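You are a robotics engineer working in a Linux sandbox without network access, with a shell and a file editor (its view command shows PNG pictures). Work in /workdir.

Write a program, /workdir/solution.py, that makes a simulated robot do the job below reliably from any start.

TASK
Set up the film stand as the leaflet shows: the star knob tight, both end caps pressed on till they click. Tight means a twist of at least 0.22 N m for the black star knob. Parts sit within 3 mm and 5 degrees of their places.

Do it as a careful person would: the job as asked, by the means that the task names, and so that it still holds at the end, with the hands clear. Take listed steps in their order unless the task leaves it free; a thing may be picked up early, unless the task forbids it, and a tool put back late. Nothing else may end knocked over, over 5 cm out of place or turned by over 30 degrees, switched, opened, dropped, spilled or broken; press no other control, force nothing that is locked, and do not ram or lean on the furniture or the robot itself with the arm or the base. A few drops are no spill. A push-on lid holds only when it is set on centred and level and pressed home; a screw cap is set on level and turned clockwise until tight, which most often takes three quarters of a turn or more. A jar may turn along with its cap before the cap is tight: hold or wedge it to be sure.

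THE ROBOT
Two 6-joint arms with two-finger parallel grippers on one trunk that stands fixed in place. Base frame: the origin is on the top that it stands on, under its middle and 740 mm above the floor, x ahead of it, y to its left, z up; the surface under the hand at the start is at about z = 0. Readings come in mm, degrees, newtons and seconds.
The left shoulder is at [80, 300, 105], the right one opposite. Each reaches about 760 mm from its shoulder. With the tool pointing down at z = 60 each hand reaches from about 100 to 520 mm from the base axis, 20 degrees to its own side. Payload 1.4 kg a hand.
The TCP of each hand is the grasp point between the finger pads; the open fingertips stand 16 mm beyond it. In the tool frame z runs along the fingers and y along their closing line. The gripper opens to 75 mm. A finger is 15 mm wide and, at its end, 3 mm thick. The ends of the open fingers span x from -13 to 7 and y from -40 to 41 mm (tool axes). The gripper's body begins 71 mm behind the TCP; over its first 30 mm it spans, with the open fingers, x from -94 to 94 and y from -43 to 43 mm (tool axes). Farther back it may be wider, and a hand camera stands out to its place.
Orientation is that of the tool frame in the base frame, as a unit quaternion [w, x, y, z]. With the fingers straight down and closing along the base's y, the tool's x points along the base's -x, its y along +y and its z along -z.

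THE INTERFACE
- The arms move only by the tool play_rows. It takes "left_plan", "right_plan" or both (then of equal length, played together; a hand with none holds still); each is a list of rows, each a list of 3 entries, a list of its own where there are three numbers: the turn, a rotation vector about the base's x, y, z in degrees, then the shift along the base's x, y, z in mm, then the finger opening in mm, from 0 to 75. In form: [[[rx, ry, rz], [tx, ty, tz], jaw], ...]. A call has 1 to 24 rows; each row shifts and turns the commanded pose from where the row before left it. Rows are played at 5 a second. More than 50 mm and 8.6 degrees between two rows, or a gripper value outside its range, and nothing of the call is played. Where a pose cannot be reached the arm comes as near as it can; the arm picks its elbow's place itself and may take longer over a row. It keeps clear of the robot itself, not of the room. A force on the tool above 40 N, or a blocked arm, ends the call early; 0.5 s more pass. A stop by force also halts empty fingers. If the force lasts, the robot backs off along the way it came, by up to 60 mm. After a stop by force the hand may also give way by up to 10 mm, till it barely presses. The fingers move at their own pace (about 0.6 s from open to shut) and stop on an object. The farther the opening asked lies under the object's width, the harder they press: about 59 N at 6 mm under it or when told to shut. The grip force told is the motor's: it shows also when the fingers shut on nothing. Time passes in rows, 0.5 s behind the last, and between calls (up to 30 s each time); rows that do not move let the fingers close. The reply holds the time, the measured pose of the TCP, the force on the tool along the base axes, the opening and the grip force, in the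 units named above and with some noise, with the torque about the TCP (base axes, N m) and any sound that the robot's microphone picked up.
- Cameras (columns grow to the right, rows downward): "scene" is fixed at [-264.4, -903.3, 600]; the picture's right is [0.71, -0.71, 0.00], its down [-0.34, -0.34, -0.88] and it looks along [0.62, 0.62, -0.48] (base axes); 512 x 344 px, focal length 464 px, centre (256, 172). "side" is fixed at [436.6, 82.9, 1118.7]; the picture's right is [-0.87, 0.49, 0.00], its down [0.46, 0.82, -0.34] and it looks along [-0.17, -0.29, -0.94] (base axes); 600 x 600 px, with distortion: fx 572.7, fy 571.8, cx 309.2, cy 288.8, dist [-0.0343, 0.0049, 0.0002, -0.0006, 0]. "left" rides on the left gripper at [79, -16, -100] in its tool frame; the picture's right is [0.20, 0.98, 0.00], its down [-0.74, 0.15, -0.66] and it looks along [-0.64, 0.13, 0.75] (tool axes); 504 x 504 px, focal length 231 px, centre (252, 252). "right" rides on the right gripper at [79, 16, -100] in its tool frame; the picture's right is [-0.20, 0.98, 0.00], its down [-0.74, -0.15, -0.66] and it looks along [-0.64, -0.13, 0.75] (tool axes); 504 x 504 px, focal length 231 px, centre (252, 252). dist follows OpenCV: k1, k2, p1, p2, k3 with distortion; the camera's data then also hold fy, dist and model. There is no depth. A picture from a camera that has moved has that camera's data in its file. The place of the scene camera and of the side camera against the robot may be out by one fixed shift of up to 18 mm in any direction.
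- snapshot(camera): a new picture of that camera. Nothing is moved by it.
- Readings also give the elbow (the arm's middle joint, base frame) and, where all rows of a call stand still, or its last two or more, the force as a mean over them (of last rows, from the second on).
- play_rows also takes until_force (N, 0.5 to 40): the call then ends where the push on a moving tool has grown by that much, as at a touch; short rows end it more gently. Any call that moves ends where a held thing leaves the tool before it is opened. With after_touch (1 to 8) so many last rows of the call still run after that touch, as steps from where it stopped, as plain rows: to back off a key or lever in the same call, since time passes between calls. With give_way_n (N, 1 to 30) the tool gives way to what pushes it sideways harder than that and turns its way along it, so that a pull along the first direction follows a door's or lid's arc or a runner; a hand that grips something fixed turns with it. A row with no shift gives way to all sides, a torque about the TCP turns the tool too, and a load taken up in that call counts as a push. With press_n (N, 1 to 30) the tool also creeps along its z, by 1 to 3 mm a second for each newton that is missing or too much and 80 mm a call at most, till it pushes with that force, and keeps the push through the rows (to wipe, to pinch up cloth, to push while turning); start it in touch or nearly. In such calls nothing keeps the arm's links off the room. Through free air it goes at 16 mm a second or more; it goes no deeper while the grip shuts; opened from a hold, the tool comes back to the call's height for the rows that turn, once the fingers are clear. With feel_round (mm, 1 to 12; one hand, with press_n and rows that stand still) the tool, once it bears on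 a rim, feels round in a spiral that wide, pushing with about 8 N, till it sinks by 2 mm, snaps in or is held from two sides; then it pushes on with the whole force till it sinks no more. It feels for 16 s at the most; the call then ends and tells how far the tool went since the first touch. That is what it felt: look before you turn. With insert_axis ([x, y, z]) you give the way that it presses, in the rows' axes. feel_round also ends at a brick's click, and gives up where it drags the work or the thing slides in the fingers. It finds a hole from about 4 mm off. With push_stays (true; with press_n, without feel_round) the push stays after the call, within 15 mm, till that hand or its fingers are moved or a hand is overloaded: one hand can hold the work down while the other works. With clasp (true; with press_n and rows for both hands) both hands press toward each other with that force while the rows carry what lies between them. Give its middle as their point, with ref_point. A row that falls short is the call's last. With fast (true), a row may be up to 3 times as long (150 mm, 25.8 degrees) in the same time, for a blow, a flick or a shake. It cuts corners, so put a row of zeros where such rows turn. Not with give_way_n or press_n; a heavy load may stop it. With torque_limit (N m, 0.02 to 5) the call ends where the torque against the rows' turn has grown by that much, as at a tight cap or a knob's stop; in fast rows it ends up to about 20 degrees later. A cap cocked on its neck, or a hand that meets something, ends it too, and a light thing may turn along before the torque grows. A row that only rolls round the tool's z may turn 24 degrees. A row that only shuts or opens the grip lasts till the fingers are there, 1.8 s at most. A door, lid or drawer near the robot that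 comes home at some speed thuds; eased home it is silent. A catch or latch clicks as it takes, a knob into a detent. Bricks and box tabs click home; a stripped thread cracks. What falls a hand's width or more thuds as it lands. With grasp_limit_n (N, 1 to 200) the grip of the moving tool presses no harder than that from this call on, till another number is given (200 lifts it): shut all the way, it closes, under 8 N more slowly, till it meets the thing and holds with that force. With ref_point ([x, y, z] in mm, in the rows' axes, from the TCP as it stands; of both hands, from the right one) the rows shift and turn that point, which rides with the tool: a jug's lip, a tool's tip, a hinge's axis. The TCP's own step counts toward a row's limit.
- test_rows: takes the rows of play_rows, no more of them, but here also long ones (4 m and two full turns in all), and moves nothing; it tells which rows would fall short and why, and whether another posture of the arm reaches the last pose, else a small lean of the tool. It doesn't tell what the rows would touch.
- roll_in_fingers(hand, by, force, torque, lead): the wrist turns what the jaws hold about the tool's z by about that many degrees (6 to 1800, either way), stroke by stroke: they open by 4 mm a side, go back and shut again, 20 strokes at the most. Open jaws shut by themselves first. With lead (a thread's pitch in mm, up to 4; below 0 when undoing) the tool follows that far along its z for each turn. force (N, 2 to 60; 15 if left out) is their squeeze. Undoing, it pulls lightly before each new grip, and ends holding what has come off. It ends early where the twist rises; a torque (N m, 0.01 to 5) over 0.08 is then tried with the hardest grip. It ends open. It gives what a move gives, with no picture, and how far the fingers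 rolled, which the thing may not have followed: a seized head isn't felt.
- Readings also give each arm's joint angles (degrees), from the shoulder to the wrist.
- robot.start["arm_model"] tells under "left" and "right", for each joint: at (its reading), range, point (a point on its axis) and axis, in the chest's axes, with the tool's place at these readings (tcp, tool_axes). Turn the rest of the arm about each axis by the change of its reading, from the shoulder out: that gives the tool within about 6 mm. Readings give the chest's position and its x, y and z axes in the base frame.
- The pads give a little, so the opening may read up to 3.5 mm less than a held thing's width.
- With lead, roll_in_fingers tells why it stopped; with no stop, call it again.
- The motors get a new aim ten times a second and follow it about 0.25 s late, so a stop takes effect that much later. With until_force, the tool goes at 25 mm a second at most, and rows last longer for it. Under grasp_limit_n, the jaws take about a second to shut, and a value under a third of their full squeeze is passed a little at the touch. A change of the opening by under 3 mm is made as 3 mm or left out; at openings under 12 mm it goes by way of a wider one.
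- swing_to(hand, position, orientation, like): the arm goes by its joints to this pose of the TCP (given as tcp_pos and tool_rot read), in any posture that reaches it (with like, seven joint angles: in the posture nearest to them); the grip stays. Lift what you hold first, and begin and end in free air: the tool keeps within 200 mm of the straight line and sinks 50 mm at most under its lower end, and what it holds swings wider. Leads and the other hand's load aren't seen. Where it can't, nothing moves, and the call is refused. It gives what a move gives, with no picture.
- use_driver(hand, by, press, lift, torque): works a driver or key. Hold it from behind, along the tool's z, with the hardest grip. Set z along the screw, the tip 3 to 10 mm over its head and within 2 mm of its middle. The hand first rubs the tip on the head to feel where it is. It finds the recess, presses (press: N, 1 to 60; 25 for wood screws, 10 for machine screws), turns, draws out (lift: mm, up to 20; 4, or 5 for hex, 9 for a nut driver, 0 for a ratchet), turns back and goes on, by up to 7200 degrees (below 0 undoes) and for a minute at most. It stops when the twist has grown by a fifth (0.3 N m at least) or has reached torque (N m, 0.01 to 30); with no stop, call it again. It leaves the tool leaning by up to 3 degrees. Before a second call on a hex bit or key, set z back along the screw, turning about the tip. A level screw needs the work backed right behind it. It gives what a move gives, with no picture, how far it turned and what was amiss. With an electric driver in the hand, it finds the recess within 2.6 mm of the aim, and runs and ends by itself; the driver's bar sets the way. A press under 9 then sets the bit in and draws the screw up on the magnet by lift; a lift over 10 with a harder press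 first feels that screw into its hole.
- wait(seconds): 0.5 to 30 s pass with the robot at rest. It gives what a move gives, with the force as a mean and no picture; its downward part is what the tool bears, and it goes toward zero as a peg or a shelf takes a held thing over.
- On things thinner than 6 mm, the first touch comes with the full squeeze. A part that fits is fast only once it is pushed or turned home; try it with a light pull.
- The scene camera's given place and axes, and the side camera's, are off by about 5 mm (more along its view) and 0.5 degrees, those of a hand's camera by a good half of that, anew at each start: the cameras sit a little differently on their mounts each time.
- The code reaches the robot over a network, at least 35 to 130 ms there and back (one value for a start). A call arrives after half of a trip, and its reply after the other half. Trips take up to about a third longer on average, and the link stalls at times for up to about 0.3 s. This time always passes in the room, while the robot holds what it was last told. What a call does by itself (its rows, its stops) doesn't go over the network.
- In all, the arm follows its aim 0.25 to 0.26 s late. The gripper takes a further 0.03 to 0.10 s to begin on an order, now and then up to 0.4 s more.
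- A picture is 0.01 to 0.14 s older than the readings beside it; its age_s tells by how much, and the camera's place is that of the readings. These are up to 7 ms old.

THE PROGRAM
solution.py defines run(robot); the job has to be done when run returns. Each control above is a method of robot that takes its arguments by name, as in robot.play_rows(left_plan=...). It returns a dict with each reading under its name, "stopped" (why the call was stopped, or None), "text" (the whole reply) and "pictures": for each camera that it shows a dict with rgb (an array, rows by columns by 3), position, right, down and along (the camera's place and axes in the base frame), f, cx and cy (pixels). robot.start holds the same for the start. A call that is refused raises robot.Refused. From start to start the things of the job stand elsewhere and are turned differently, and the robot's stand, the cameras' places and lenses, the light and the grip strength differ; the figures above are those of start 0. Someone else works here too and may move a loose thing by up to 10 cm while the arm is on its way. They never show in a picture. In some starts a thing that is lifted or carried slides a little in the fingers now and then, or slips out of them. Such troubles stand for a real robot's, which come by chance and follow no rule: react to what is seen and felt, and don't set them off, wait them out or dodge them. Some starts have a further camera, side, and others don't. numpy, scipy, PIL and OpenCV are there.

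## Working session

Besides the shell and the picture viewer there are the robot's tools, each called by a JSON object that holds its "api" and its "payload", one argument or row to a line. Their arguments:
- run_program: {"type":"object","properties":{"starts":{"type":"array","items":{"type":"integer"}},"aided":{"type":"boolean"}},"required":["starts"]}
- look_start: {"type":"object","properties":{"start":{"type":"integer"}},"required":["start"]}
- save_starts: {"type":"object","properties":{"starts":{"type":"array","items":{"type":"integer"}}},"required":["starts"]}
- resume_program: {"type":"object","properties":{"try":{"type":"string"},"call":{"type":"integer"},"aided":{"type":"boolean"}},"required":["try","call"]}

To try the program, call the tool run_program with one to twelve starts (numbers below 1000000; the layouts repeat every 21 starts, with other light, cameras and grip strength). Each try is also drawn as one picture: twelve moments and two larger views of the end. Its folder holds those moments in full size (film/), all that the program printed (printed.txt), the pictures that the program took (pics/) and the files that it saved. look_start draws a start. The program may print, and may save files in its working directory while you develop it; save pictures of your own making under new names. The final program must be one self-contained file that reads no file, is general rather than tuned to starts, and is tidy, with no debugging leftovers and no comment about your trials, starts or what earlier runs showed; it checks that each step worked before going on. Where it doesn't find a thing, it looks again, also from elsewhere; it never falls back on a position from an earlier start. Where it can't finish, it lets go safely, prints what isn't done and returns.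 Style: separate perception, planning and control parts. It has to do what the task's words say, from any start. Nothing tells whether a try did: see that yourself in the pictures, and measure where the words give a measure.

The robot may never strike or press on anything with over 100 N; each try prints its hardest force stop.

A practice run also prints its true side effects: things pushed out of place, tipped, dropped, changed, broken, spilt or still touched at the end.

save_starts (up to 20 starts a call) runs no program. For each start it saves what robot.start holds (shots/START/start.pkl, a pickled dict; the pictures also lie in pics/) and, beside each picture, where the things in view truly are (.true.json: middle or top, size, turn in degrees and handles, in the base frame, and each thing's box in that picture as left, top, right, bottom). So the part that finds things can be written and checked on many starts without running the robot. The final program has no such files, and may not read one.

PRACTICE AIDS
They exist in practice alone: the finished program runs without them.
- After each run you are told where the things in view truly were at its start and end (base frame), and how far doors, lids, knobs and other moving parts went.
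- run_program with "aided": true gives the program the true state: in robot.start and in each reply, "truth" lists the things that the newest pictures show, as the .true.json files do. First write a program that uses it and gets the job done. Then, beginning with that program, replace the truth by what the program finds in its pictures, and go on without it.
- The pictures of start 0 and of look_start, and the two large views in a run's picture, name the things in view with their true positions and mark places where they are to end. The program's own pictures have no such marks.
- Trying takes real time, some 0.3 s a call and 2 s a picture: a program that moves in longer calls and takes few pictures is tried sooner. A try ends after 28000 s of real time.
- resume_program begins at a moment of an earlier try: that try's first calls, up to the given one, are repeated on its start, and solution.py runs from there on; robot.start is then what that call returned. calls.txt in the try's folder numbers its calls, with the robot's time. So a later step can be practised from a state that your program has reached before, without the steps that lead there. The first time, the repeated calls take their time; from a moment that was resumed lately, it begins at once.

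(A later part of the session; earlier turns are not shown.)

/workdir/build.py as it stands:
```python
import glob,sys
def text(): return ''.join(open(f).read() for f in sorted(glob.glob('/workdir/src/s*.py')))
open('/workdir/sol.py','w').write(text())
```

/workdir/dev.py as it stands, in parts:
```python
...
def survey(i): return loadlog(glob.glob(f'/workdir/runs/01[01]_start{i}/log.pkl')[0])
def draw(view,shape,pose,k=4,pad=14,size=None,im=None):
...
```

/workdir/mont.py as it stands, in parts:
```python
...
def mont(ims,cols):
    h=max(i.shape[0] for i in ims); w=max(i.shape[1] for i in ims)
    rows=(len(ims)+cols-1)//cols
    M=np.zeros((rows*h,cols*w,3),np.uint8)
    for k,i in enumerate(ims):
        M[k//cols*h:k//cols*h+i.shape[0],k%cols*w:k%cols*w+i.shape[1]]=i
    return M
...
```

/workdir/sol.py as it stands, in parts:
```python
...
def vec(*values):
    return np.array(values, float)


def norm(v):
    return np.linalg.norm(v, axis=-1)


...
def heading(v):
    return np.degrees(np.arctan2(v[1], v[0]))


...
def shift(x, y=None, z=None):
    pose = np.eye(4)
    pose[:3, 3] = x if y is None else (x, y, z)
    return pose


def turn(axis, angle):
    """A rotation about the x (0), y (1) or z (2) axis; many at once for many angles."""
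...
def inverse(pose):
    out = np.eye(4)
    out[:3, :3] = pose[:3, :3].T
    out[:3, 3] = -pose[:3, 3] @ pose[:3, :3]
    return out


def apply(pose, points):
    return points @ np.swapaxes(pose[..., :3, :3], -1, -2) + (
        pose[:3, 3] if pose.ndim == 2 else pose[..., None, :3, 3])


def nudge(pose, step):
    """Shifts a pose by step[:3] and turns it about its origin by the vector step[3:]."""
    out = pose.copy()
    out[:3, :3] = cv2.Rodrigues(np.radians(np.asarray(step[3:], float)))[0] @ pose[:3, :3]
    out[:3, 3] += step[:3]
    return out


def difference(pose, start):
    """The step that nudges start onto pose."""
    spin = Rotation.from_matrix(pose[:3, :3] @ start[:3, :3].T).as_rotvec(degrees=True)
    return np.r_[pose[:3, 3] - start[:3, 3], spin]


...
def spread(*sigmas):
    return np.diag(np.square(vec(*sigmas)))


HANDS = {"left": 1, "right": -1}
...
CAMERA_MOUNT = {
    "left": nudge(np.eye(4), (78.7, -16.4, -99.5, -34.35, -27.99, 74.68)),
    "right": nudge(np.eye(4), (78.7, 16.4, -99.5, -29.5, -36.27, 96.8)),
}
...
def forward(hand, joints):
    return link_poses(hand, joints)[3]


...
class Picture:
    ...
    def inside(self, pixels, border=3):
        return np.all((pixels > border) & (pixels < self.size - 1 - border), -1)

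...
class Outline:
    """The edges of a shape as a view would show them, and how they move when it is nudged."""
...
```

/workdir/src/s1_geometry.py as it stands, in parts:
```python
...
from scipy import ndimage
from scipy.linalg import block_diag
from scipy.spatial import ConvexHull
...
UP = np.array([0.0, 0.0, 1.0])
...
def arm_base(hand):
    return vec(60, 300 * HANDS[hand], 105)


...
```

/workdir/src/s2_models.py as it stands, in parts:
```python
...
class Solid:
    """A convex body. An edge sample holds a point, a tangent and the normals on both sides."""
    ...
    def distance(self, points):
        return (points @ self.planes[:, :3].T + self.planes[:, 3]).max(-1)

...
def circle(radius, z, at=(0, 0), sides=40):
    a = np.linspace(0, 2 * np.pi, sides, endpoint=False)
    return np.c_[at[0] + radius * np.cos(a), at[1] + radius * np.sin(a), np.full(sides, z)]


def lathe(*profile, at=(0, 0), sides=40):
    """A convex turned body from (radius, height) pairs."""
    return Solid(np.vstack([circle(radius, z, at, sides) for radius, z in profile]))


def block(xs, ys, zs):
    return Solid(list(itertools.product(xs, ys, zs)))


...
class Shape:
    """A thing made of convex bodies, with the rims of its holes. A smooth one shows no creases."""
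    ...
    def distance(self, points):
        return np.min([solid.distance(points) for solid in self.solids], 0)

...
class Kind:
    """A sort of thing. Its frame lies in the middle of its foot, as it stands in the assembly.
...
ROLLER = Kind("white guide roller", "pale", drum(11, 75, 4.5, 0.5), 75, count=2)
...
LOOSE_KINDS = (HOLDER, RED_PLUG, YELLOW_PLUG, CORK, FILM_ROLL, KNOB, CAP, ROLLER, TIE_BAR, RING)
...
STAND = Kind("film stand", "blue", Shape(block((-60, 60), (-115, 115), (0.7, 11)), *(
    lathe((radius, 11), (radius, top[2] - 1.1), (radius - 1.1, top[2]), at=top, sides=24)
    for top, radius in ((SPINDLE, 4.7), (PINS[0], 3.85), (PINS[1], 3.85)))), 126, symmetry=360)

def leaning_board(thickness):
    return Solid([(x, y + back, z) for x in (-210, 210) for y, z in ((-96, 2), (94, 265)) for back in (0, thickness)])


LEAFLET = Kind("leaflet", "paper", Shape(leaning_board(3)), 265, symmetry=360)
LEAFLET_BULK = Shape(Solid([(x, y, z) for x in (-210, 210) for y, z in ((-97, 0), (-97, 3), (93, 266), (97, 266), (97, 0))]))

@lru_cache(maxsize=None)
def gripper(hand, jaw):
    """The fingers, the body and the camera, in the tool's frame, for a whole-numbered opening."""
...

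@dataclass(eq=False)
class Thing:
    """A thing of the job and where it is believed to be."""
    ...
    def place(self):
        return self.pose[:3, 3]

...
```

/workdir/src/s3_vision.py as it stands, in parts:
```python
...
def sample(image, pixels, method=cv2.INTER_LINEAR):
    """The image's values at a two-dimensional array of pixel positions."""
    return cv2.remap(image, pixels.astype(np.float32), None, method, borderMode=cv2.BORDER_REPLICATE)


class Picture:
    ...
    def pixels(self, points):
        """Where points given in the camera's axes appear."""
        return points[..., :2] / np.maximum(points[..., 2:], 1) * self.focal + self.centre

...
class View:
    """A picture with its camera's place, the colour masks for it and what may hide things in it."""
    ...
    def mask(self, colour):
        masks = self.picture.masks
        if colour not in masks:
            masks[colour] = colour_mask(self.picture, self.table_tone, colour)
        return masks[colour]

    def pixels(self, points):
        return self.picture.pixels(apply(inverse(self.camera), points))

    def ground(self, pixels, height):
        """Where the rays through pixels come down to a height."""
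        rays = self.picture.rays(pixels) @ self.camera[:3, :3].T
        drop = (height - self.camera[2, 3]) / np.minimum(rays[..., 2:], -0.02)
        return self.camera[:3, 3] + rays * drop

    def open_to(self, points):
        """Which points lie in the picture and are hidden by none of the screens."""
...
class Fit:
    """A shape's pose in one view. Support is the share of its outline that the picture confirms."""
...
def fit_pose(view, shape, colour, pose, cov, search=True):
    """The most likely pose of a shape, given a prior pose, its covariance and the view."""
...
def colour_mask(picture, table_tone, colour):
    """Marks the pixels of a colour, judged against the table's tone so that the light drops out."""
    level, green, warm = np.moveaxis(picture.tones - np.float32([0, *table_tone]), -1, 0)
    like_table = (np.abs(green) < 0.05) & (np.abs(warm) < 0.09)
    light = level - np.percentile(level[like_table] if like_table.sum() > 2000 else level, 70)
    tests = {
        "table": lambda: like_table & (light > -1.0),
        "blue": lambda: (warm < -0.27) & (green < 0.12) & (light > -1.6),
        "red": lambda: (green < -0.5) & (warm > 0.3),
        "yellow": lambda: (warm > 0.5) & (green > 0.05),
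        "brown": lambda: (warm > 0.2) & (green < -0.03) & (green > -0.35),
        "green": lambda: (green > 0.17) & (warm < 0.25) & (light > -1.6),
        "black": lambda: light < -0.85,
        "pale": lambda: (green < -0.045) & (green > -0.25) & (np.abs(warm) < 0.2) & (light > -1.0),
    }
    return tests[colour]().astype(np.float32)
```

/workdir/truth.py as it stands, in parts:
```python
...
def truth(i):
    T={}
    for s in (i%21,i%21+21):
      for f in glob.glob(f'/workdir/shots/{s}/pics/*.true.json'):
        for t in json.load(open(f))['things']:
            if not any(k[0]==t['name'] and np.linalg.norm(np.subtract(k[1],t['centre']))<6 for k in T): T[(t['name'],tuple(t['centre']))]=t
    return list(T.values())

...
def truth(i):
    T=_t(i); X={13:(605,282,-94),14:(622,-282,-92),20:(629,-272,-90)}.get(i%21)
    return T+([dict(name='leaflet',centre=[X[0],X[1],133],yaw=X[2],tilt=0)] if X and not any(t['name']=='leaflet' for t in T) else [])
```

View /workdir/view/a.png

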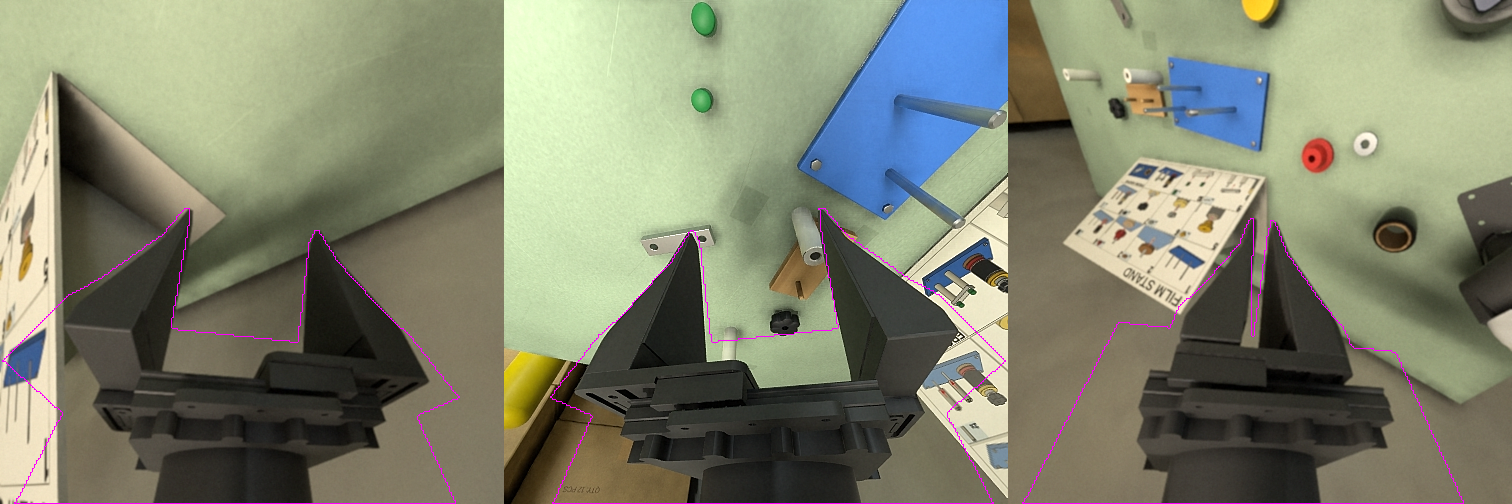

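```bash
cd /workdir; python - <<'E'
s=open('/workdir/src/s2_models.py').read()
a=s.index('@lru_cache(maxsize=None)\ndef gripper'); b=s.index('@dataclass(eq=False)\nclass Thing')
s=s[:a]+'''FINGER_SECTIONS = ((16, -4.4, 2.7), (-11, -29.3, 7.5), (-24, -41.2, 12.9), (-42, -60, 20.6), (-51, -94, 24.5),
                   (-70, -94, 24.5))


def finger_solids(jaw, sections):
    """Both fingers between cross-sections, each given as its z, its farthest x and its thickness."""
    return [Solid([(x, side * (jaw / 2 + w), z) for z, far, thick in pair for x in (far, 6) for w in (0, thick)])
            for side in (1, -1) for pair in zip(sections, sections[1:])]


@lru_cache(maxsize=None)
def fingers(jaw):
    """The slender ends of the fingers in the tool's frame."""
    return Shape(*finger_solids(jaw, FINGER_SECTIONS[:3]), smooth=True)


@lru_cache(maxsize=None)
def palm(jaw):
    """The rest of the gripper in the tool's frame."""
    return Shape(*finger_solids(jaw, FINGER_SECTIONS[2:]), block((-94, 4), (-45, 45), (-100, -64)),
                 lathe((33, -170), (33, -100), at=(-44, 0), sides=12))


@lru_cache(maxsize=None)
def hand_camera(hand):
    """The camera and its stick in the tool's frame."""
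    lens = CAMERA_MOUNT[hand]
    body = apply(lens, np.array(list(itertools.product((-16, 16), (-16, 16), (-28, -1)))))
    stick = [(x, y + dy, z + dz) for x, y, z in ((-20, 0, -125), lens[:3, 3] - lens[:3, 2] * 18)
             for dy in (-7, 7) for dz in (-7, 7)]
    return Shape(Solid(body), Solid(stick))


ROBOT_FEET = Shape(
    *(block((22, 98), (y - 102, y + 102), (0, 4)) for y in (-300, 300)),
    *(lathe((48, 0), (48, 140), at=(60, y), sides=12) for y in (-300, 300)),
    lathe((54, 0), (54, 50), sides=16), lathe((42, 50), (42, 110), sides=12),
    Solid(np.vstack([circle(25, 100, sides=8), circle(25, 700, at=(-250, 0), sides=8)])))


'''+s[b:]
open('/workdir/src/s2_models.py','w').write(s)
s=open('/workdir/src/s3_vision.py').read()
s=s.replace('''        "pale": lambda''','''        "paper": lambda: (green < -0.06) & (green > -0.25) & (np.abs(warm) < 0.25) & (light > -0.3),
        "pale": lambda''')
s=s.replace("(warm < -0.27) & (green < 0.12) & (light > -1.6)","(warm < -0.2) & (green < 0.15)").replace("(green < -0.5) & (warm > 0.3)","(green < -0.35) & (warm > 0.15)").replace("(warm > 0.5) & (green > 0.05)","(warm > 0.35) & (green > 0.03)")
open('/workdir/src/s3_vision.py','w').write(s)
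E
cat > src/s4_scene.py <<'E'


# ======================================================================================
# Perception: calibration and the state of the table
# ======================================================================================

class Calibration:
    """A Kalman filter over the arms' joint offsets and camera mounts, and the poses of some things."""

    ARM_ERRORS = spread(1, 1, 1, 1, 1, 1, 2.3, 2.3, 2.3, 0.25, 0.25, 0.25)
    PICTURE_ERRORS = spread(0.05, 0.06, 0.05, 0.05, 0.05, 0.05, 0.15, 0.15, 0.15, 0.03, 0.03, 0.03)
    SHAPE_ERRORS = spread(0.2, 0.2, 0.2, 0.15, 0.15, 0.15)

    def __init__(self):
        self.errors = {hand: np.zeros(12) for hand in HANDS}
        self.things = []
        self.cov = block_diag(self.ARM_ERRORS, self.ARM_ERRORS)

    def tool(self, hand, joints):
        return forward(hand, joints + self.errors[hand][:6])

    def camera(self, picture, extra=0):
        errors = self.errors[picture.hand] + extra
        return forward(picture.hand, picture.joints + errors[:6]) @ nudge(CAMERA_MOUNT[picture.hand], errors[6:])

    def span(self, owner):
        if owner in HANDS:
            return slice(0, 12) if owner == "left" else slice(12, 24)
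        first = 24 + 6 * self.things.index(owner)
        return slice(first, first + 6)

    def track(self, thing, cov):
        """Starts to follow a thing afresh from its present pose."""
        if thing not in self.things:
            self.things.append(thing)
            self.cov = block_diag(self.cov, cov)
        span = self.span(thing)
        self.cov[span, :] = self.cov[:, span] = 0
        self.cov[span, span] = cov

    def slopes(self, picture, pose):
        """How a pose seems to move in a picture with each of the arm's errors."""
        camera = self.camera(picture)
        return np.array([difference(camera @ inverse(self.camera(picture, step)) @ pose, pose)
                         for step in np.eye(12) * 0.01]).T * 100

    def doubt(self, picture, pose, thing=None, in_hand=False):
        """How a pose as seen in a picture depends on the filter's state, and its covariance."""
        slopes = self.slopes(picture, pose)
        if in_hand:
            slopes[:, :6] = 0
        rows = np.zeros((6, len(self.cov)))
        rows[:, self.span(picture.hand)] = slopes
        if thing:
            rows[:, self.span(thing)] = np.eye(6)
        return rows, rows @ self.cov @ rows.T + slopes @ self.PICTURE_ERRORS @ slopes.T + self.SHAPE_ERRORS

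    def learn(self, rows, cov, pose, fit):
        """Takes in a fit that was made from the prior (pose, cov), unless it is far-fetched."""
        step, weights = difference(fit.pose, pose), np.linalg.inv(cov)
        if step @ weights @ step > 40:
            return False
        gain = self.cov @ rows.T @ weights
        change = gain @ step
        self.cov = self.cov - gain @ (cov - fit.cov) @ gain.T
        for hand in HANDS:
            self.errors[hand] += change[self.span(hand)]
        for thing in self.things:
            thing.pose = nudge(thing.pose, change[self.span(thing)])
        return True


def table_tone(pictures):
    """The table's greenness and warmth in a camera: the commonest tone among the pale greens."""
    tones = np.vstack([picture.tones[:220:4, ::4].reshape(-1, 3) for picture in pictures])
    tones = tones[(tones[:, 0] > np.log(70)) & (tones[:, 1] > 0.1) & (tones[:, 1] < 0.25), 1:]
    tone = np.median(tones, 0) if len(tones) else vec(0.155, 0.02)
    for _ in range(3):
        near = tones[np.all(np.abs(tones - tone) < (0.03, 0.06), 1)]
        tone = np.median(near, 0) if len(near) else tone
    return tone


class Scene:
    """What is known of the table: the stand, the leaflet, the wall, the parts and the free room."""

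    def __init__(self):
        self.calibration = Calibration()
        self.tones = {}
        self.stand = self.leaflet = self.wall = None
        self.things = []

    def view(self, picture, without=(), held=()):
        """A picture with all that may hide things in it; held things come as (kind, pose in the tool)."""
        tool, jaw = self.calibration.tool(picture.hand, picture.joints), round(picture.jaw)
        screens = [(fingers(jaw), tool, 1.2), (palm(jaw), tool, 2.0), (ROBOT_FEET, np.eye(4), 0.0)]
        screens += [(kind.shape, tool @ pose, 1.5) for kind, pose in held]
        if self.leaflet and self.leaflet not in without:
            screens.append((LEAFLET_BULK, self.leaflet.pose, 2.0))
        screens += [(thing.kind.shape, thing.pose, 1.0) for thing in [self.stand] + self.things
                    if thing and thing not in without]
        return View(picture, self.calibration.camera(picture), self.tones[picture.hand], screens)

    def calibrate_on_fingers(self, picture):
        tool, jaw = self.calibration.tool(picture.hand, picture.joints), round(picture.jaw, 1)
        view = View(picture, self.calibration.camera(picture), self.tones[picture.hand], [(palm(round(jaw)), tool, 2.0)])
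        rows, cov = self.calibration.doubt(picture, tool, in_hand=True)
        fit = fit_pose(view, fingers(jaw), "black", tool, cov)
        return fit.support > 0.5 and self.calibration.learn(rows, cov, tool, fit)

    def observe(self, picture, thing, held=(), least=0.45):
        """Refines a tracked thing and the calibration by a picture. Gives the fit if it is sound."""
        view = self.view(picture, without=[thing], held=held)
        if view.open_to(apply(thing.pose, thing.kind.shape.corners)).mean() < 0.1:
            return None
        rows, cov = self.calibration.doubt(picture, thing.pose, thing)
        fit = fit_pose(view, thing.kind.shape, thing.kind.colour, thing.pose, cov)
        if fit.quality < least or fit.share < 0.3:
            return None
        seen = inverse(view.camera) @ fit.pose
        if not self.calibration.learn(rows, cov, thing.pose, fit):
            return None
        fit.pose = self.calibration.camera(picture) @ seen
        return fit

    def find_stand(self, pictures):
        """Tries each patch of blue as the stand, and calibrates both arms on the best."""
        best = Fit(None, None)
        for picture in pictures:
            view = self.view(picture)
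            count, labels = cv2.connectedComponents(cv2.erode(view.mask("blue"), None).astype(np.uint8))
            for label in np.flatnonzero(np.bincount(labels.ravel())[1:] > 1200) + 1:
                points = view.ground(np.argwhere(labels == label)[::5, ::-1].astype(float), 11)
                middle, sides, yaw = cv2.minAreaRect(points[:, :2].astype(np.float32))
                if not (90 < min(sides) < 170 and 170 < max(sides) < 290 and norm(vec(*middle)) < 750):
                    continue
                for half_turn in (0, 180):
                    pose = shift(*middle, 0) @ turn(2, yaw + half_turn + 90 * (sides[0] > sides[1]))
                    cov = self.calibration.doubt(picture, pose)[1] + spread(8, 8, 1, 0.1, 0.1, 3)
                    fit = fit_pose(view, STAND.shape, "blue", pose, cov)
                    if fit.quality * fit.share > best.quality * best.share:
                        best, best_picture = fit, picture
        if best.quality * best.share < 0.45:
            return False
        self.stand = Thing(STAND, shift(*best.pose[:2, 3], 0) @ turn(2, heading(best.pose[:, 0])))
        self.calibration.track(self.stand, spread(15, 15, 0.2, 0.05, 0.05, 3))
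        for picture in sorted(pictures, key=lambda p: (p is not best_picture, self.range_to(p, self.stand.place))):
            if self.view(picture, [self.stand]).open_to(apply(self.stand.pose, STAND.shape.corners[:8])).mean() > 0.45:
                self.observe(picture, self.stand, least=0.55)
        return True

    def range_to(self, picture, point):
        return norm(self.calibration.camera(picture)[:3, 3] - point)

    def find_leaflet(self, pictures):
        """The leaflet stands behind the stand; its paper must fill the board in all pictures."""
        views = [self.view(picture) for picture in pictures]
        spans = np.linspace(-0.98, 0.98, 12), np.linspace(0.02, 0.98, 9)
        board = np.array([(210 * u, -96 + 190 * v, 265 * v) for u in spans[0] for v in spans[1]])
        fringe = np.array([(u, -96 + 190 * v, 265 * v) for u in (-228, 228) for v in spans[1]]
                          + [(210 * u, y, z) for u in spans[0] for y, z in ((-112, 0), (105, 280))])

        def agreement(poses):
            total = 0
            for view in views:
                paper = cv2.morphologyEx(view.mask("paper"), cv2.MORPH_CLOSE, np.ones((9, 9)))[:260] * 2 - 1
                paper = cv2.copyMakeBorder(paper[1:, 1:], 1, 1, 1, 1, cv2.BORDER_CONSTANT)
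                total = total + sample(paper, view.pixels(apply(poses, board))).mean(1)
                total = total - 0.5 * sample(np.maximum(paper, 0), view.pixels(apply(poses, fringe))).mean(1)
            return total

        pose, random = self.stand.pose @ shift(260, 0, 0) @ turn(2, -90), np.random.default_rng(0)
        for scatter in (60, 25, 10, 4):
            poses = np.array([nudge(pose, step * scatter * vec(1, 1, 0, 0, 0, 0.15))
                              for step in random.standard_normal((500, 6))] + [pose])
            pose = poses[agreement(poses).argmax()]
        fits = [fit_pose(view, LEAFLET.shape, "paper", pose, spread(6, 6, 1, 0.3, 0.3, 1.5)) for view in views]
        fits = [fit for fit in fits if fit.quality > 0.35 and fit.share > 0.4]
        if fits:
            step = np.median([difference(fit.pose, pose) for fit in fits], 0)
            self.leaflet = Thing(LEAFLET, nudge(pose, step * vec(1, 1, 0, 0, 0, 1)))
        return bool(fits)
E
cat > t6.py <<'E'
from dev import *
def setup(i,log=True):
    P=survey(i); S=Scene(); t=time.time()
    for h in HANDS: S.tones[h]=table_tone([p for p in P if p.hand==h])
    ok=[S.calibrate_on_fingers(p) for p in P[:2]]; P=P[2:]
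    n=[0]; o=S.observe
    def ob(*a,**k):
        r=o(*a,**k); n.append((a[0].hand[0] if r else '-')); return r
    S.observe=ob
    a=S.find_stand(P); S.observe=o; t1=time.time(); b=S.find_leaflet(P)
    L=[t for t in truth(i) if t['name']=='leaflet'][0]
    if log: print(i,ok,''.join(n[1:]),S.stand.place[:2].round(),round(heading(S.stand.pose[:,0]),1),b and (S.leaflet.place[:2]-L['centre'][:2]).round(),b and round(heading(S.leaflet.pose[:,0])-L['yaw'],1),b and apply(inverse(S.stand.pose),S.leaflet.place)[:2].round(),S.tones['left'],f'{t1-t:.1f} {time.time()-t1:.1f}',flush=True)
    return S,P
if __name__=='__main__':
    for i in map(int,sys.argv[1:]): setup(i)
E
export OMP_NUM_THREADS=1; python build.py; (python t6.py 0 1 2 3 4 5 6 7 8 9 10 > o1 2>&1 & sleep 1; python t6.py 11 12 13 14 15 16 17 18 19 20 >o2 2>&1; wait); cat o1 o2
```

```text
0 [True, True] rrrrrr-rrll--l [ 366. -256.] -0.7 [-4. -3.] -0.8 [264.  26.] [0.13 0.07] 2.6 1.1
1 [True, True] llllllrrllr-lr- [354. 134.] -43.3 [ 1. 14.] 1.8 [253. -52.] [0.17 0.1 ] 2.7 0.9
2 [True, True] llllllrrllrr-- [352. 129.] -44.2 [-10.  13.] 3.4 [223.  55.] [ 0.16 -0.04] 2.4 1.3
3 [True, True] rrrrrrllr--rlr- [ 366. -138.] 42.8 [ -7. -22.] -5.0 [228. -58.] [0.15 0.09] 2.4 1.1
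4 [True, True] llllllr-lrrl-r [347.  85.] -45.8 [18.  9.] 1.4 [267.  57.] [0.15 0.05] 2.1 1.0
5 [True, True] l-lllllllr-rrr- [378. 189.] -45.8 [11. -4.] -0.8 [ 203. -102.] [0.14 0.06] 2.2 1.1
6 [True, True] rrrrrrr-rrlll-- [ 362. -255.] -0.4 [-7. -8.] -1.9 [265. -46.] [0.15 0.02] 2.5 1.0
7 [True, True] lllllllrllrlrr [357. 196.] -45.4 [-8. -1.] 0.0 [263. -65.] [0.14 0.06] 2.0 1.0
8 [True, True] llllllrlrrl--r [303. 113.] -46.0 [ 3. -1.] 1.9 [244.  27.] [0.16 0.04] 2.4 1.3
9 [True, True] lllllllrrlr-r- [333. 158.] -45.0 [5. 3.] 3.1 [271.  11.] [0.14 0.03] 2.4 1.1
10 [True, True] r-rrrrrrll-l- [ 357. -208.] 43.5 [ -5. -17.] -1.7 [ 243. -113.] [0.14 0.06] 2.4 1.1
11 [True, True] llllll-l-rr--- [367. 249.] 1.0 [-2. 12.] 1.2 [288. -33.] [ 0.16 -0.01] 3.2 1.5
12 [True, True] llllllrrlr-ll [359. 118.] -46.2 [-8. -5.] 1.0 [277.  37.] [0.16 0.07] 3.2 1.6
13 [True, True] lllllllllrrrrr [376. 246.] 0.3 [8. 8.] 1.8 [237.  42.] [0.14 0.03] 2.5 1.2
14 [True, True] rrrrrrrrrrl-l-- [ 370. -262.] -1.4 [  0. -14.] -1.8 [253. -27.] [0.14 0.08] 2.2 1.0
15 [True, True] llllllrrl-rlr [364. 131.] -43.4 [ 8. 15.] 3.6 [250.  21.] [0.15 0.04] 2.5 1.3
16 [True, True] llllllrrl-rrl-- [360. 121.] -45.0 [-3.  2.] 2.3 [275.   9.] [0.16 0.05] 2.3 1.4
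17 [True, True] r-rrrrrrl--l- [ 367. -207.] 43.5 [ -0. -19.] -6.1 [281. -88.] [0.15 0.04] 2.5 1.3
18 [True, True] llllllll-lr-r-- [365. 247.] 0.7 [-2.  7.] 1.6 [262. -52.] [0.15 0.02] 2.9 1.3
19 [True, True] l-lllllrrl-r [396. 163.] -44.3 [-5. 16.] 3.8 [249.  27.] [ 0.16 -0.01] 2.2 1.1
20 [True, True] rrrrrrrrrrll--- [ 368. -255.] 0.3 [-1. -7.] -1.2 [260. -25.] [0.15 0.06] 2.3 1.1
```

```bash
cd /workdir
cat > t7.py <<'E'
from t6 import *
ims=[]
for i in (3,17,0):
    S,P=setup(i); V=[S.view(p,[S.leaflet]) for p in P]; V.sort(key=lambda v:-Outline(v,LEAFLET.shape,S.leaflet.pose).share)
    ims+=[draw(v,LEAFLET.shape,S.leaflet.pose,size=380,pad=25) for v in V[:3]]
cv2.imwrite('view/a.png',mont(ims,3))
E
python t7.py
```

```text
3 [True, True] rrrrrrllr--rlr- [ 366. -138.] 42.8 [ -7. -22.] -5.0 [228. -58.] [0.15 0.09] 2.1 1.1
17 [True, True] r-rrrrrrl--l- [ 367. -207.] 43.5 [ -0. -19.] -6.1 [281. -88.] [0.15 0.04] 2.0 1.0
0 [True, True] rrrrrr-rrll--l [ 366. -256.] -0.7 [-4. -3.] -0.8 [264.  26.] [0.13 0.07] 2.1 1.0
```

View /workdir/view/a.png

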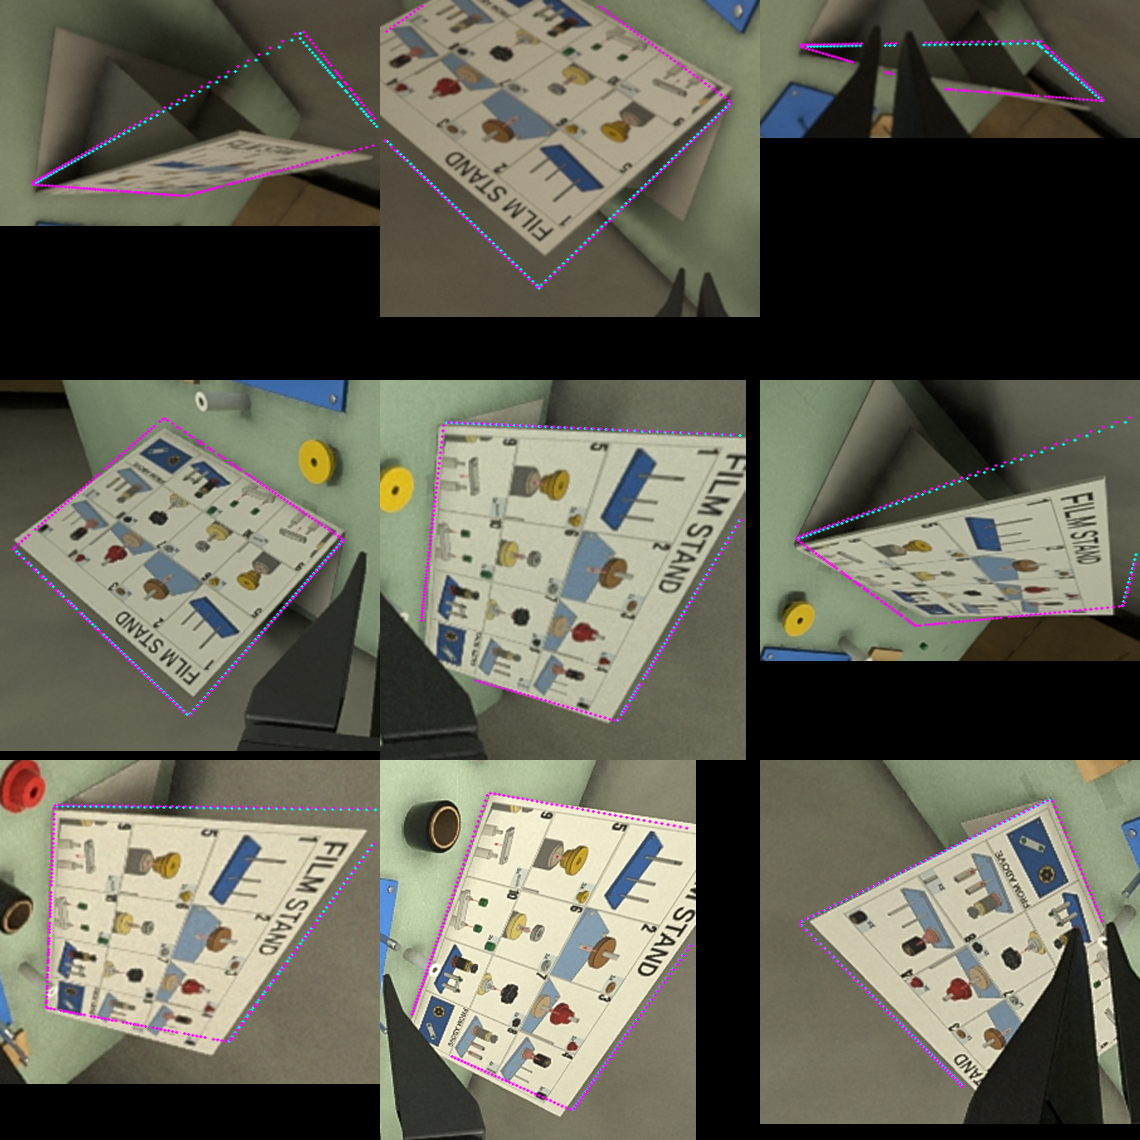

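```bash
cd /workdir; python - <<'E'
s=open('/workdir/src/s2_models.py').read()
a=s.index('def leaning_board'); b=s.index('FINGER_SECTIONS')
s=s[:a]+'''def prism(half_length, *section):
    return Solid([(x, y, z) for x in (-half_length, half_length) for y, z in section])


LEAFLET = Kind("leaflet", "paper", Shape(prism(210, (-96, 3), (-93, 1.5), (46, 263.5), (43, 265))), 265, symmetry=360)
LEAFLET_BULK = Shape(prism(210, (-97, 0), (-97, 4), (42, 266), (48, 266), (97, 0)))

'''+s[b:]
open('/workdir/src/s2_models.py','w').write(s)
s=open('/workdir/src/s4_scene.py').read()
s=s.replace("-96 + 190 * v","-96 + 139 * v").replace("(105, 280)","(52, 280)")
s+='''
    def seeds(self, view, kind):
        """Places where a patch of a kind's colour, not yet accounted for, suggests such a thing."""
        pixels = np.argwhere(cv2.morphologyEx(view.mask(kind.colour), cv2.MORPH_OPEN, np.ones((2, 2)))[::2, ::2])
        pixels = pixels[:, ::-1] * 2.0
        points = view.ground(pixels, kind.height * 0.6)
        near = (norm(points - view.camera[:3, 3]) < 700) & self.near_table(points)
        pixels, points = pixels[near], points[near]
        keep = view.open_to(points) & view.open_to(view.ground(pixels, 0.3 * kind.height + 13))
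        patches = np.zeros(view.picture.rgb.shape[:2], np.uint8)[::2, ::2].copy()
        patches[tuple(pixels[keep, ::-1].astype(int).T // 2)] = 1
        count, labels = cv2.connectedComponents(patches)
        for label in range(1, count):
            patch = np.argwhere(labels == label)[:, ::-1] * 2.0
            if len(patch) < 4:
                continue
            middle = view.ground(patch.mean(0), kind.height * 0.6)
            outline = view.pixels(kind.shape.corners + middle * (1, 1, 0))
            ratio = 4 * len(patch) / cv2.contourArea(cv2.convexHull(outline.astype(np.float32)))
            if 0.25 < ratio < 1.7:
                yield view.ground(patch, kind.height * 0.6)
            elif 1.7 <= ratio < 8:
                groups = kmeans2(patch, patch[np.linspace(0, len(patch) - 1, round(ratio)).astype(int)], minit="matrix")[1]
                yield from (view.ground(patch[groups == group], kind.height * 0.6) for group in np.unique(groups))

    def near_table(self, points):
        """Within the arms' reach and this side of the wall."""
        reach = np.min([norm((points - arm_base(hand))[..., :2]) for hand in HANDS], 0)
        return (reach < 780) & (points[..., 0] > -120) & (self.wall_distance(points) > 10)

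    def wall_distance(self, points):
        return self.wall - points @ self.stand.pose[:3, 0]

    def guesses(self, kind, points):
        """Poses, with their covariances, in which a thing may lie where the points are."""
        x, y = points[:, :2].mean(0)
        yaw = heading(np.linalg.svd(points[:, :2] - (x, y), full_matrices=False)[2][0])
        doubt = 4 + 0.2 * max(kind.shape.radius, kind.height / 2)
        yield (shift(x, y, 2) @ turn(2, yaw),
               spread(doubt, doubt, 4, 0.3, 0.3, 20 if kind.symmetry else 0.3))
        if kind is ROLLER:
            yield None, None

    def confirm(self, kind, pose, views, known=None):
        """Follows a guess through the views, nearest first. Gives the thing, rated by its best views."""
        cov = spread(3, 3, 4, 0.3, 0.3, 4 if kind.symmetry or pose[2, 2] < 0.5 else 0.3)
        thing, marks = Thing(kind, pose), []
        for view in sorted(views, key=lambda v: norm(v.camera[:3, 3] - pose[:3, 3])):
            if len(marks) >= 4 or view.open_to(apply(thing.pose, kind.shape.corners[::5])).mean() < 0.6:
                continue
            blur = self.calibration.doubt(view.picture, thing.pose)[1] * 0.3 + spread(1, 1, 0.5, 0.1, 0.1, 0.3)
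            fit = fit_pose(view, kind.shape, kind.colour, thing.pose, cov + blur)
            marks.append(fit.quality)
            if fit.quality > 0.35:
                gain = cov @ np.linalg.inv(cov + blur)
                thing.pose = nudge(thing.pose, gain @ difference(fit.pose, thing.pose))
                cov = cov - gain @ (cov + blur - fit.cov) @ gain.T
        thing.quality = float(np.sum(sorted(marks)[-3:]) / (min(len(marks), 3) + 0.3))
        return thing

    def find_parts(self, pictures, kinds=LOOSE_KINDS):
        for kind in kinds:
            views = [self.view(picture) for picture in pictures]
            found = []
            for view in views:
                for points in self.seeds(view, kind):
                    for pose, cov in self.guesses(kind, points):
                        if pose is None or any(norm(t.middle - apply(pose, UP * kind.height / 2)) < 12 and t.quality > 0.5 for t in found):
                            continue
                        fit = fit_pose(view, kind.shape, kind.colour, pose, cov)
                        if fit.quality > 0.3 and fit.share > 0.5 and not any(
                                norm(t.place - fit.pose[:3, 3]) < 6 for t in found):
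                            found.append(self.confirm(kind, fit.pose, views))
            self.candidates = getattr(self, 'candidates', []) + found
            for thing in sorted(found, key=lambda t: -t.quality):
                same = [t for t in self.things if t.kind is kind]
                if thing.quality > 0.3 and len(same) < kind.count and all(norm(t.middle - thing.middle) > 15 for t in same):
                    self.things.append(thing)

    def map_table(self, pictures):
        """Notes where bare table is seen, and from that how far off the wall is."""
        self.cells = np.stack(np.meshgrid(np.arange(-150, 950, 5.0), np.arange(-900, 900, 5.0), [0.0],
                                          indexing="ij"), -1)[:, :, 0]
        self.bare = np.zeros(self.cells.shape[:2], bool)
        for picture in pictures:
            view = self.view(picture)
            seen = sample(cv2.erode(view.mask("table"), None), view.pixels(self.cells)) > 0.9
            seen &= (norm(self.cells - view.camera[:3, 3]) < 800) & picture.inside(view.pixels(self.cells))
            self.bare |= seen
        patches = ndimage.label(ndimage.binary_opening(self.bare, iterations=2))[0]
        main = patches == np.bincount(patches[patches > 0]).argmax()
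        self.wall = np.percentile(self.cells[main] @ self.stand.pose[:3, 0], 99.8)
'''
open('/workdir/src/s4_scene.py','w').write(s)
s=open('/workdir/src/s1_geometry.py').read()
s=s.replace("from scipy.linalg","from scipy.cluster.vq import kmeans2\nfrom scipy.linalg")
open('/workdir/src/s1_geometry.py','w').write(s)
E
cat > t7.py <<'E'
from t6 import *
ims=[]
for i in (3,5,0,8):
    S,P=setup(i); S.map_table(P); print('wall',S.wall-S.stand.place@S.stand.pose[:3,0])
    C=np.stack(np.meshgrid(np.arange(-150,950,2.),np.arange(-800,800,2.),[0.],indexing='ij'),-1)[:,:,0]; best=np.full(C.shape[:2],1e9); im=np.zeros(C.shape,np.uint8)
    for p in P:
        v=S.view(p); v.screens=v.screens[:2]; d=norm(C-v.camera[:3,3]); ok=v.open_to(C.reshape(-1,3)).reshape(d.shape)&(d<best); im[ok]=sample(p.rgb,v.pixels(C))[ok][:,::-1]; best[ok]=d[ok]
    e=cv2.resize(S.bare.astype(np.uint8),None,fx=2.5,fy=2.5,interpolation=0)[:,50:-50]; cv2.drawContours(im,cv2.findContours(e.copy(),cv2.RETR_LIST,1)[0],-1,(255,0,255),1)
    im[np.abs(S.wall_distance(C))<2]=(0,0,255); im[np.abs(ROBOT_FEET.distance(C+[0,0,1.5])+.5)<.9]=(0,255,255)
    ims.append(im[::-1,::-1])
cv2.imwrite('view/a.png',mont(ims,2))
E
python t7.py
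```

```text
3 [True, True] rrrrrrllr--rlr- [ 366. -138.] 42.8 [ -8. -16.] -0.5 [232. -53.] [0.15 0.09] 2.3 0.9
wall 421.47038232697196
5 [True, True] l-lllllllr-rrr- [378. 189.] -45.8 [10. -8.] -1.3 [ 205. -105.] [0.14 0.06] 2.7 1.2
wall 416.4738459031304
0 [True, True] rrrrrr-rrll--l [ 366. -256.] -0.7 [-3. -5.] -0.6 [266.  24.] [0.13 0.07] 2.5 1.0
wall 415.01482028790866
8 [True, True] llllllrlrrl--r [303. 113.] -46.0 [  6. -15.] -0.7 [255.  20.] [0.16 0.04] 2.1 0.9
wall 418.5903450465071
```

View /workdir/view/a.png

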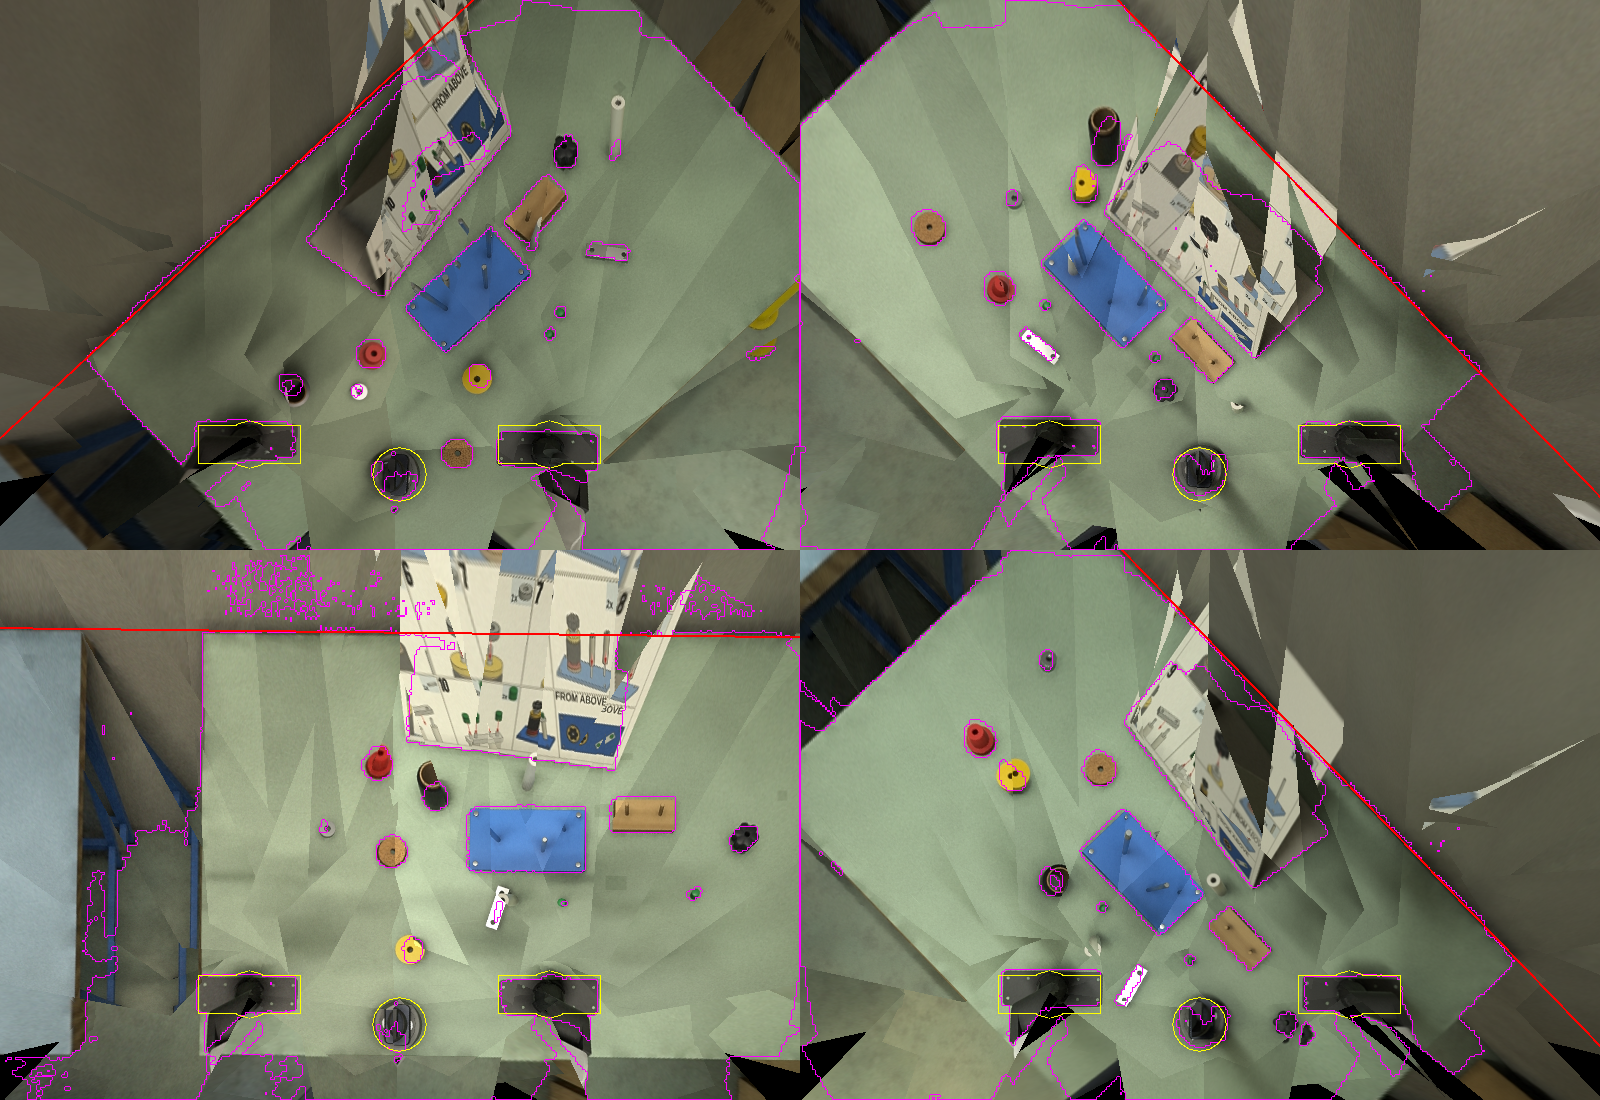

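```bash
cd /workdir
cat > t8.py <<'E'
from t6 import *
def check(i,S):
    o=[];E=[]
    for t in truth(i):
        if t['name']=='leaflet': continue
        c=[x for x in S.things if x.kind.name==t['name']]; x=min(c,key=lambda x:norm(x.middle-t['centre'])) if c else None
        nm=t['name'].split()[-1] if 'plug' not in t['name'] else t['name'][:3]
        if x is None or norm(x.middle-t['centre'])>25: o.append(f"MISS-{nm}{t['centre'][:2]}")
        else:
            E.append(x.middle-t['centre'])
            if x.quality<.6 or abs(E[-1][2])>4: o.append(f'{nm}:{x.quality:.2f},dz{E[-1][2]:.0f}')
    for x in S.candidates:
        if x.quality>.3 and not any(t['name']==x.kind.name and norm(x.middle-t['centre'])<25 for t in truth(i)): o.append(f"{'FALSE' if x in S.things else 'alt'}-{x.kind.name.split()[-1]}{x.middle[:2].round()}:{x.quality:.2f}")
    return ' '.join(o)+f' | err {np.mean(E,0).round()} max {norm(np.array(E)).max():.0f}'
if __name__=='__main__':
  for i in map(int,sys.argv[1:]):
    S,P=setup(i,False); t=time.time(); S.map_table(P); S.find_parts(P); print(i,check(i,S),f'{time.time()-t:.0f}s',flush=True)
E
cat > all.sh <<'E'
export OMP_NUM_THREADS=1 OPENBLAS_NUM_THREADS=1; python build.py; (python -W ignore $1 0 1 2 3 4 5 6 7 8 9 10 > o1 2>&1 & sleep 1; python -W ignore $1 11 12 13 14 15 16 17 18 19 20 >o2 2>&1; wait); cat o1 o2
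E
bash all.sh t8.py
```

```text
0 disc:0.52,dz0 roll:0.53,dz-5 roller:0.59,dz-1 MISS-holder[420.0, -485.0] | err [-3. -2. -1.] max 9 26s
1 red:0.69,dz-6 roll:0.46,dz-6 ring:0.47,dz-3 roller:0.54,dz1 roller:0.47,dz3 holder:0.59,dz-2 | err [-11.   8.  -0.] max 24 22s
2 roll:0.68,dz-5 roller:0.45,dz-0 MISS-roller[384.0, 134.0] knob:0.77,dz7 | err [-12.   4.  -0.] max 18 21s
3 roll:0.32,dz-5 MISS-roller[658.0, -413.0] holder:0.31,dz-1 FALSE-roller[ 639. -430.]:0.58 alt-roller[503. -86.]:0.31 alt-bar[  27. -235.]:0.35 | err [-7. -5. -0.] max 20 18s
4 roll:0.59,dz-5 roller:0.46,dz1 knob:0.68,dz5 alt-roller[239. 202.]:0.33 alt-roller[238. 154.]:0.32 | err [18. -3. -1.] max 24 22s
5 roll:0.62,dz-8 MISS-roller[390.0, 258.0] roller:0.46,dz-0 knob:0.75,dz4 holder:0.49,dz0 alt-ring[460. 115.]:0.43 | err [15. -5. -1.] max 24 18s
6 roll:0.54,dz-5 roller:0.55,dz-0 roller:0.36,dz1 holder:0.40,dz-1 | err [-9. -0. -1.] max 11 21s
7 ring:0.55,dz-0 roller:0.42,dz-1 roller:0.38,dz4 holder:0.43,dz-2 alt-roller[505. 104.]:0.36 | err [-7.  2.  0.] max 11 19s
8 red:0.78,dz-5 roll:0.49,dz-3 ring:0.55,dz0 roller:0.51,dz-0 roller:0.47,dz-2 knob:0.76,dz8 | err [  9. -10.  -1.] max 22 19s
9 red:0.67,dz-8 roll:0.32,dz-4 yel:0.69,dz-4 roller:0.59,dz1 roller:0.35,dz1 knob:0.73,dz6 holder:0.42,dz-2 | err [ 4. -1. -1.] max 13 18s
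10 roll:0.48,dz-3 yel:0.78,dz5 ring:0.69,dz-4 MISS-roller[257.0, -227.0] roller:0.49,dz-2 holder:0.38,dz-2 alt-bar[ 240. -235.]:0.33 | err [-14.  -7.  -1.] max 23 23s
11 roll:0.52,dz-5 holder:0.32,dz2 alt-roller[565. 123.]:0.31 | err [-1.  4. -1.] max 9 25s
12 disc:0.36,dz-1 roll:0.59,dz-4 holder:0.41,dz-5 alt-roll[726. 696.]:0.33 alt-roll[749. 664.]:0.33 | err [-4. -5. -1.] max 13 19s
13 roll:0.53,dz-5 ring:0.50,dz0 roller:0.44,dz-1 MISS-roller[363.0, 10.0] bar:0.49,dz1 MISS-holder[427.0, 33.0] | err [ 6.  1. -1.] max 9 23s
14 disc:0.48,dz0 roll:0.52,dz-5 MISS-roller[376.0, -312.0] bar:0.30,dz3 MISS-holder[420.0, -485.0] alt-knob[ 313. 1011.]:0.37 | err [ 2. -8. -1.] max 18 21s
15 roll:0.65,dz-7 ring:0.45,dz-2 roller:0.52,dz1 roller:0.51,dz2 holder:0.57,dz-1 alt-roll[711. 714.]:0.36 alt-knob[ 551. -219.]:0.30 | err [ 1.  6. -1.] max 16 17s
16 roll:0.62,dz-4 ring:0.56,dz-1 roller:0.48,dz-1 MISS-roller[277.0, 95.0] holder:0.45,dz-5 | err [-5. -3. -1.] max 9 17s
17 roll:0.45,dz-1 MISS-roller[352.0, -188.0] MISS-holder[569.0, -329.0] | err [-4. -5. -1.] max 17 20s
18 MISS-roll[228.0, 291.0] holder:0.42,dz-0 | err [-5.  2. -1.] max 10 28s
19 roll:0.44,dz-4 MISS-roller[403.0, 205.0] cap:0.91,dz-4 alt-knob[732. 284.]:0.42 | err [-3.  3. -2.] max 9 18s
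20 red:0.82,dz5 roll:0.46,dz-5 ring:0.53,dz-1 MISS-roller[319.0, -266.0] holder:0.45,dz1 alt-ring[117. 658.]:0.30 | err [-2. -1.  0.] max 8 26s
```

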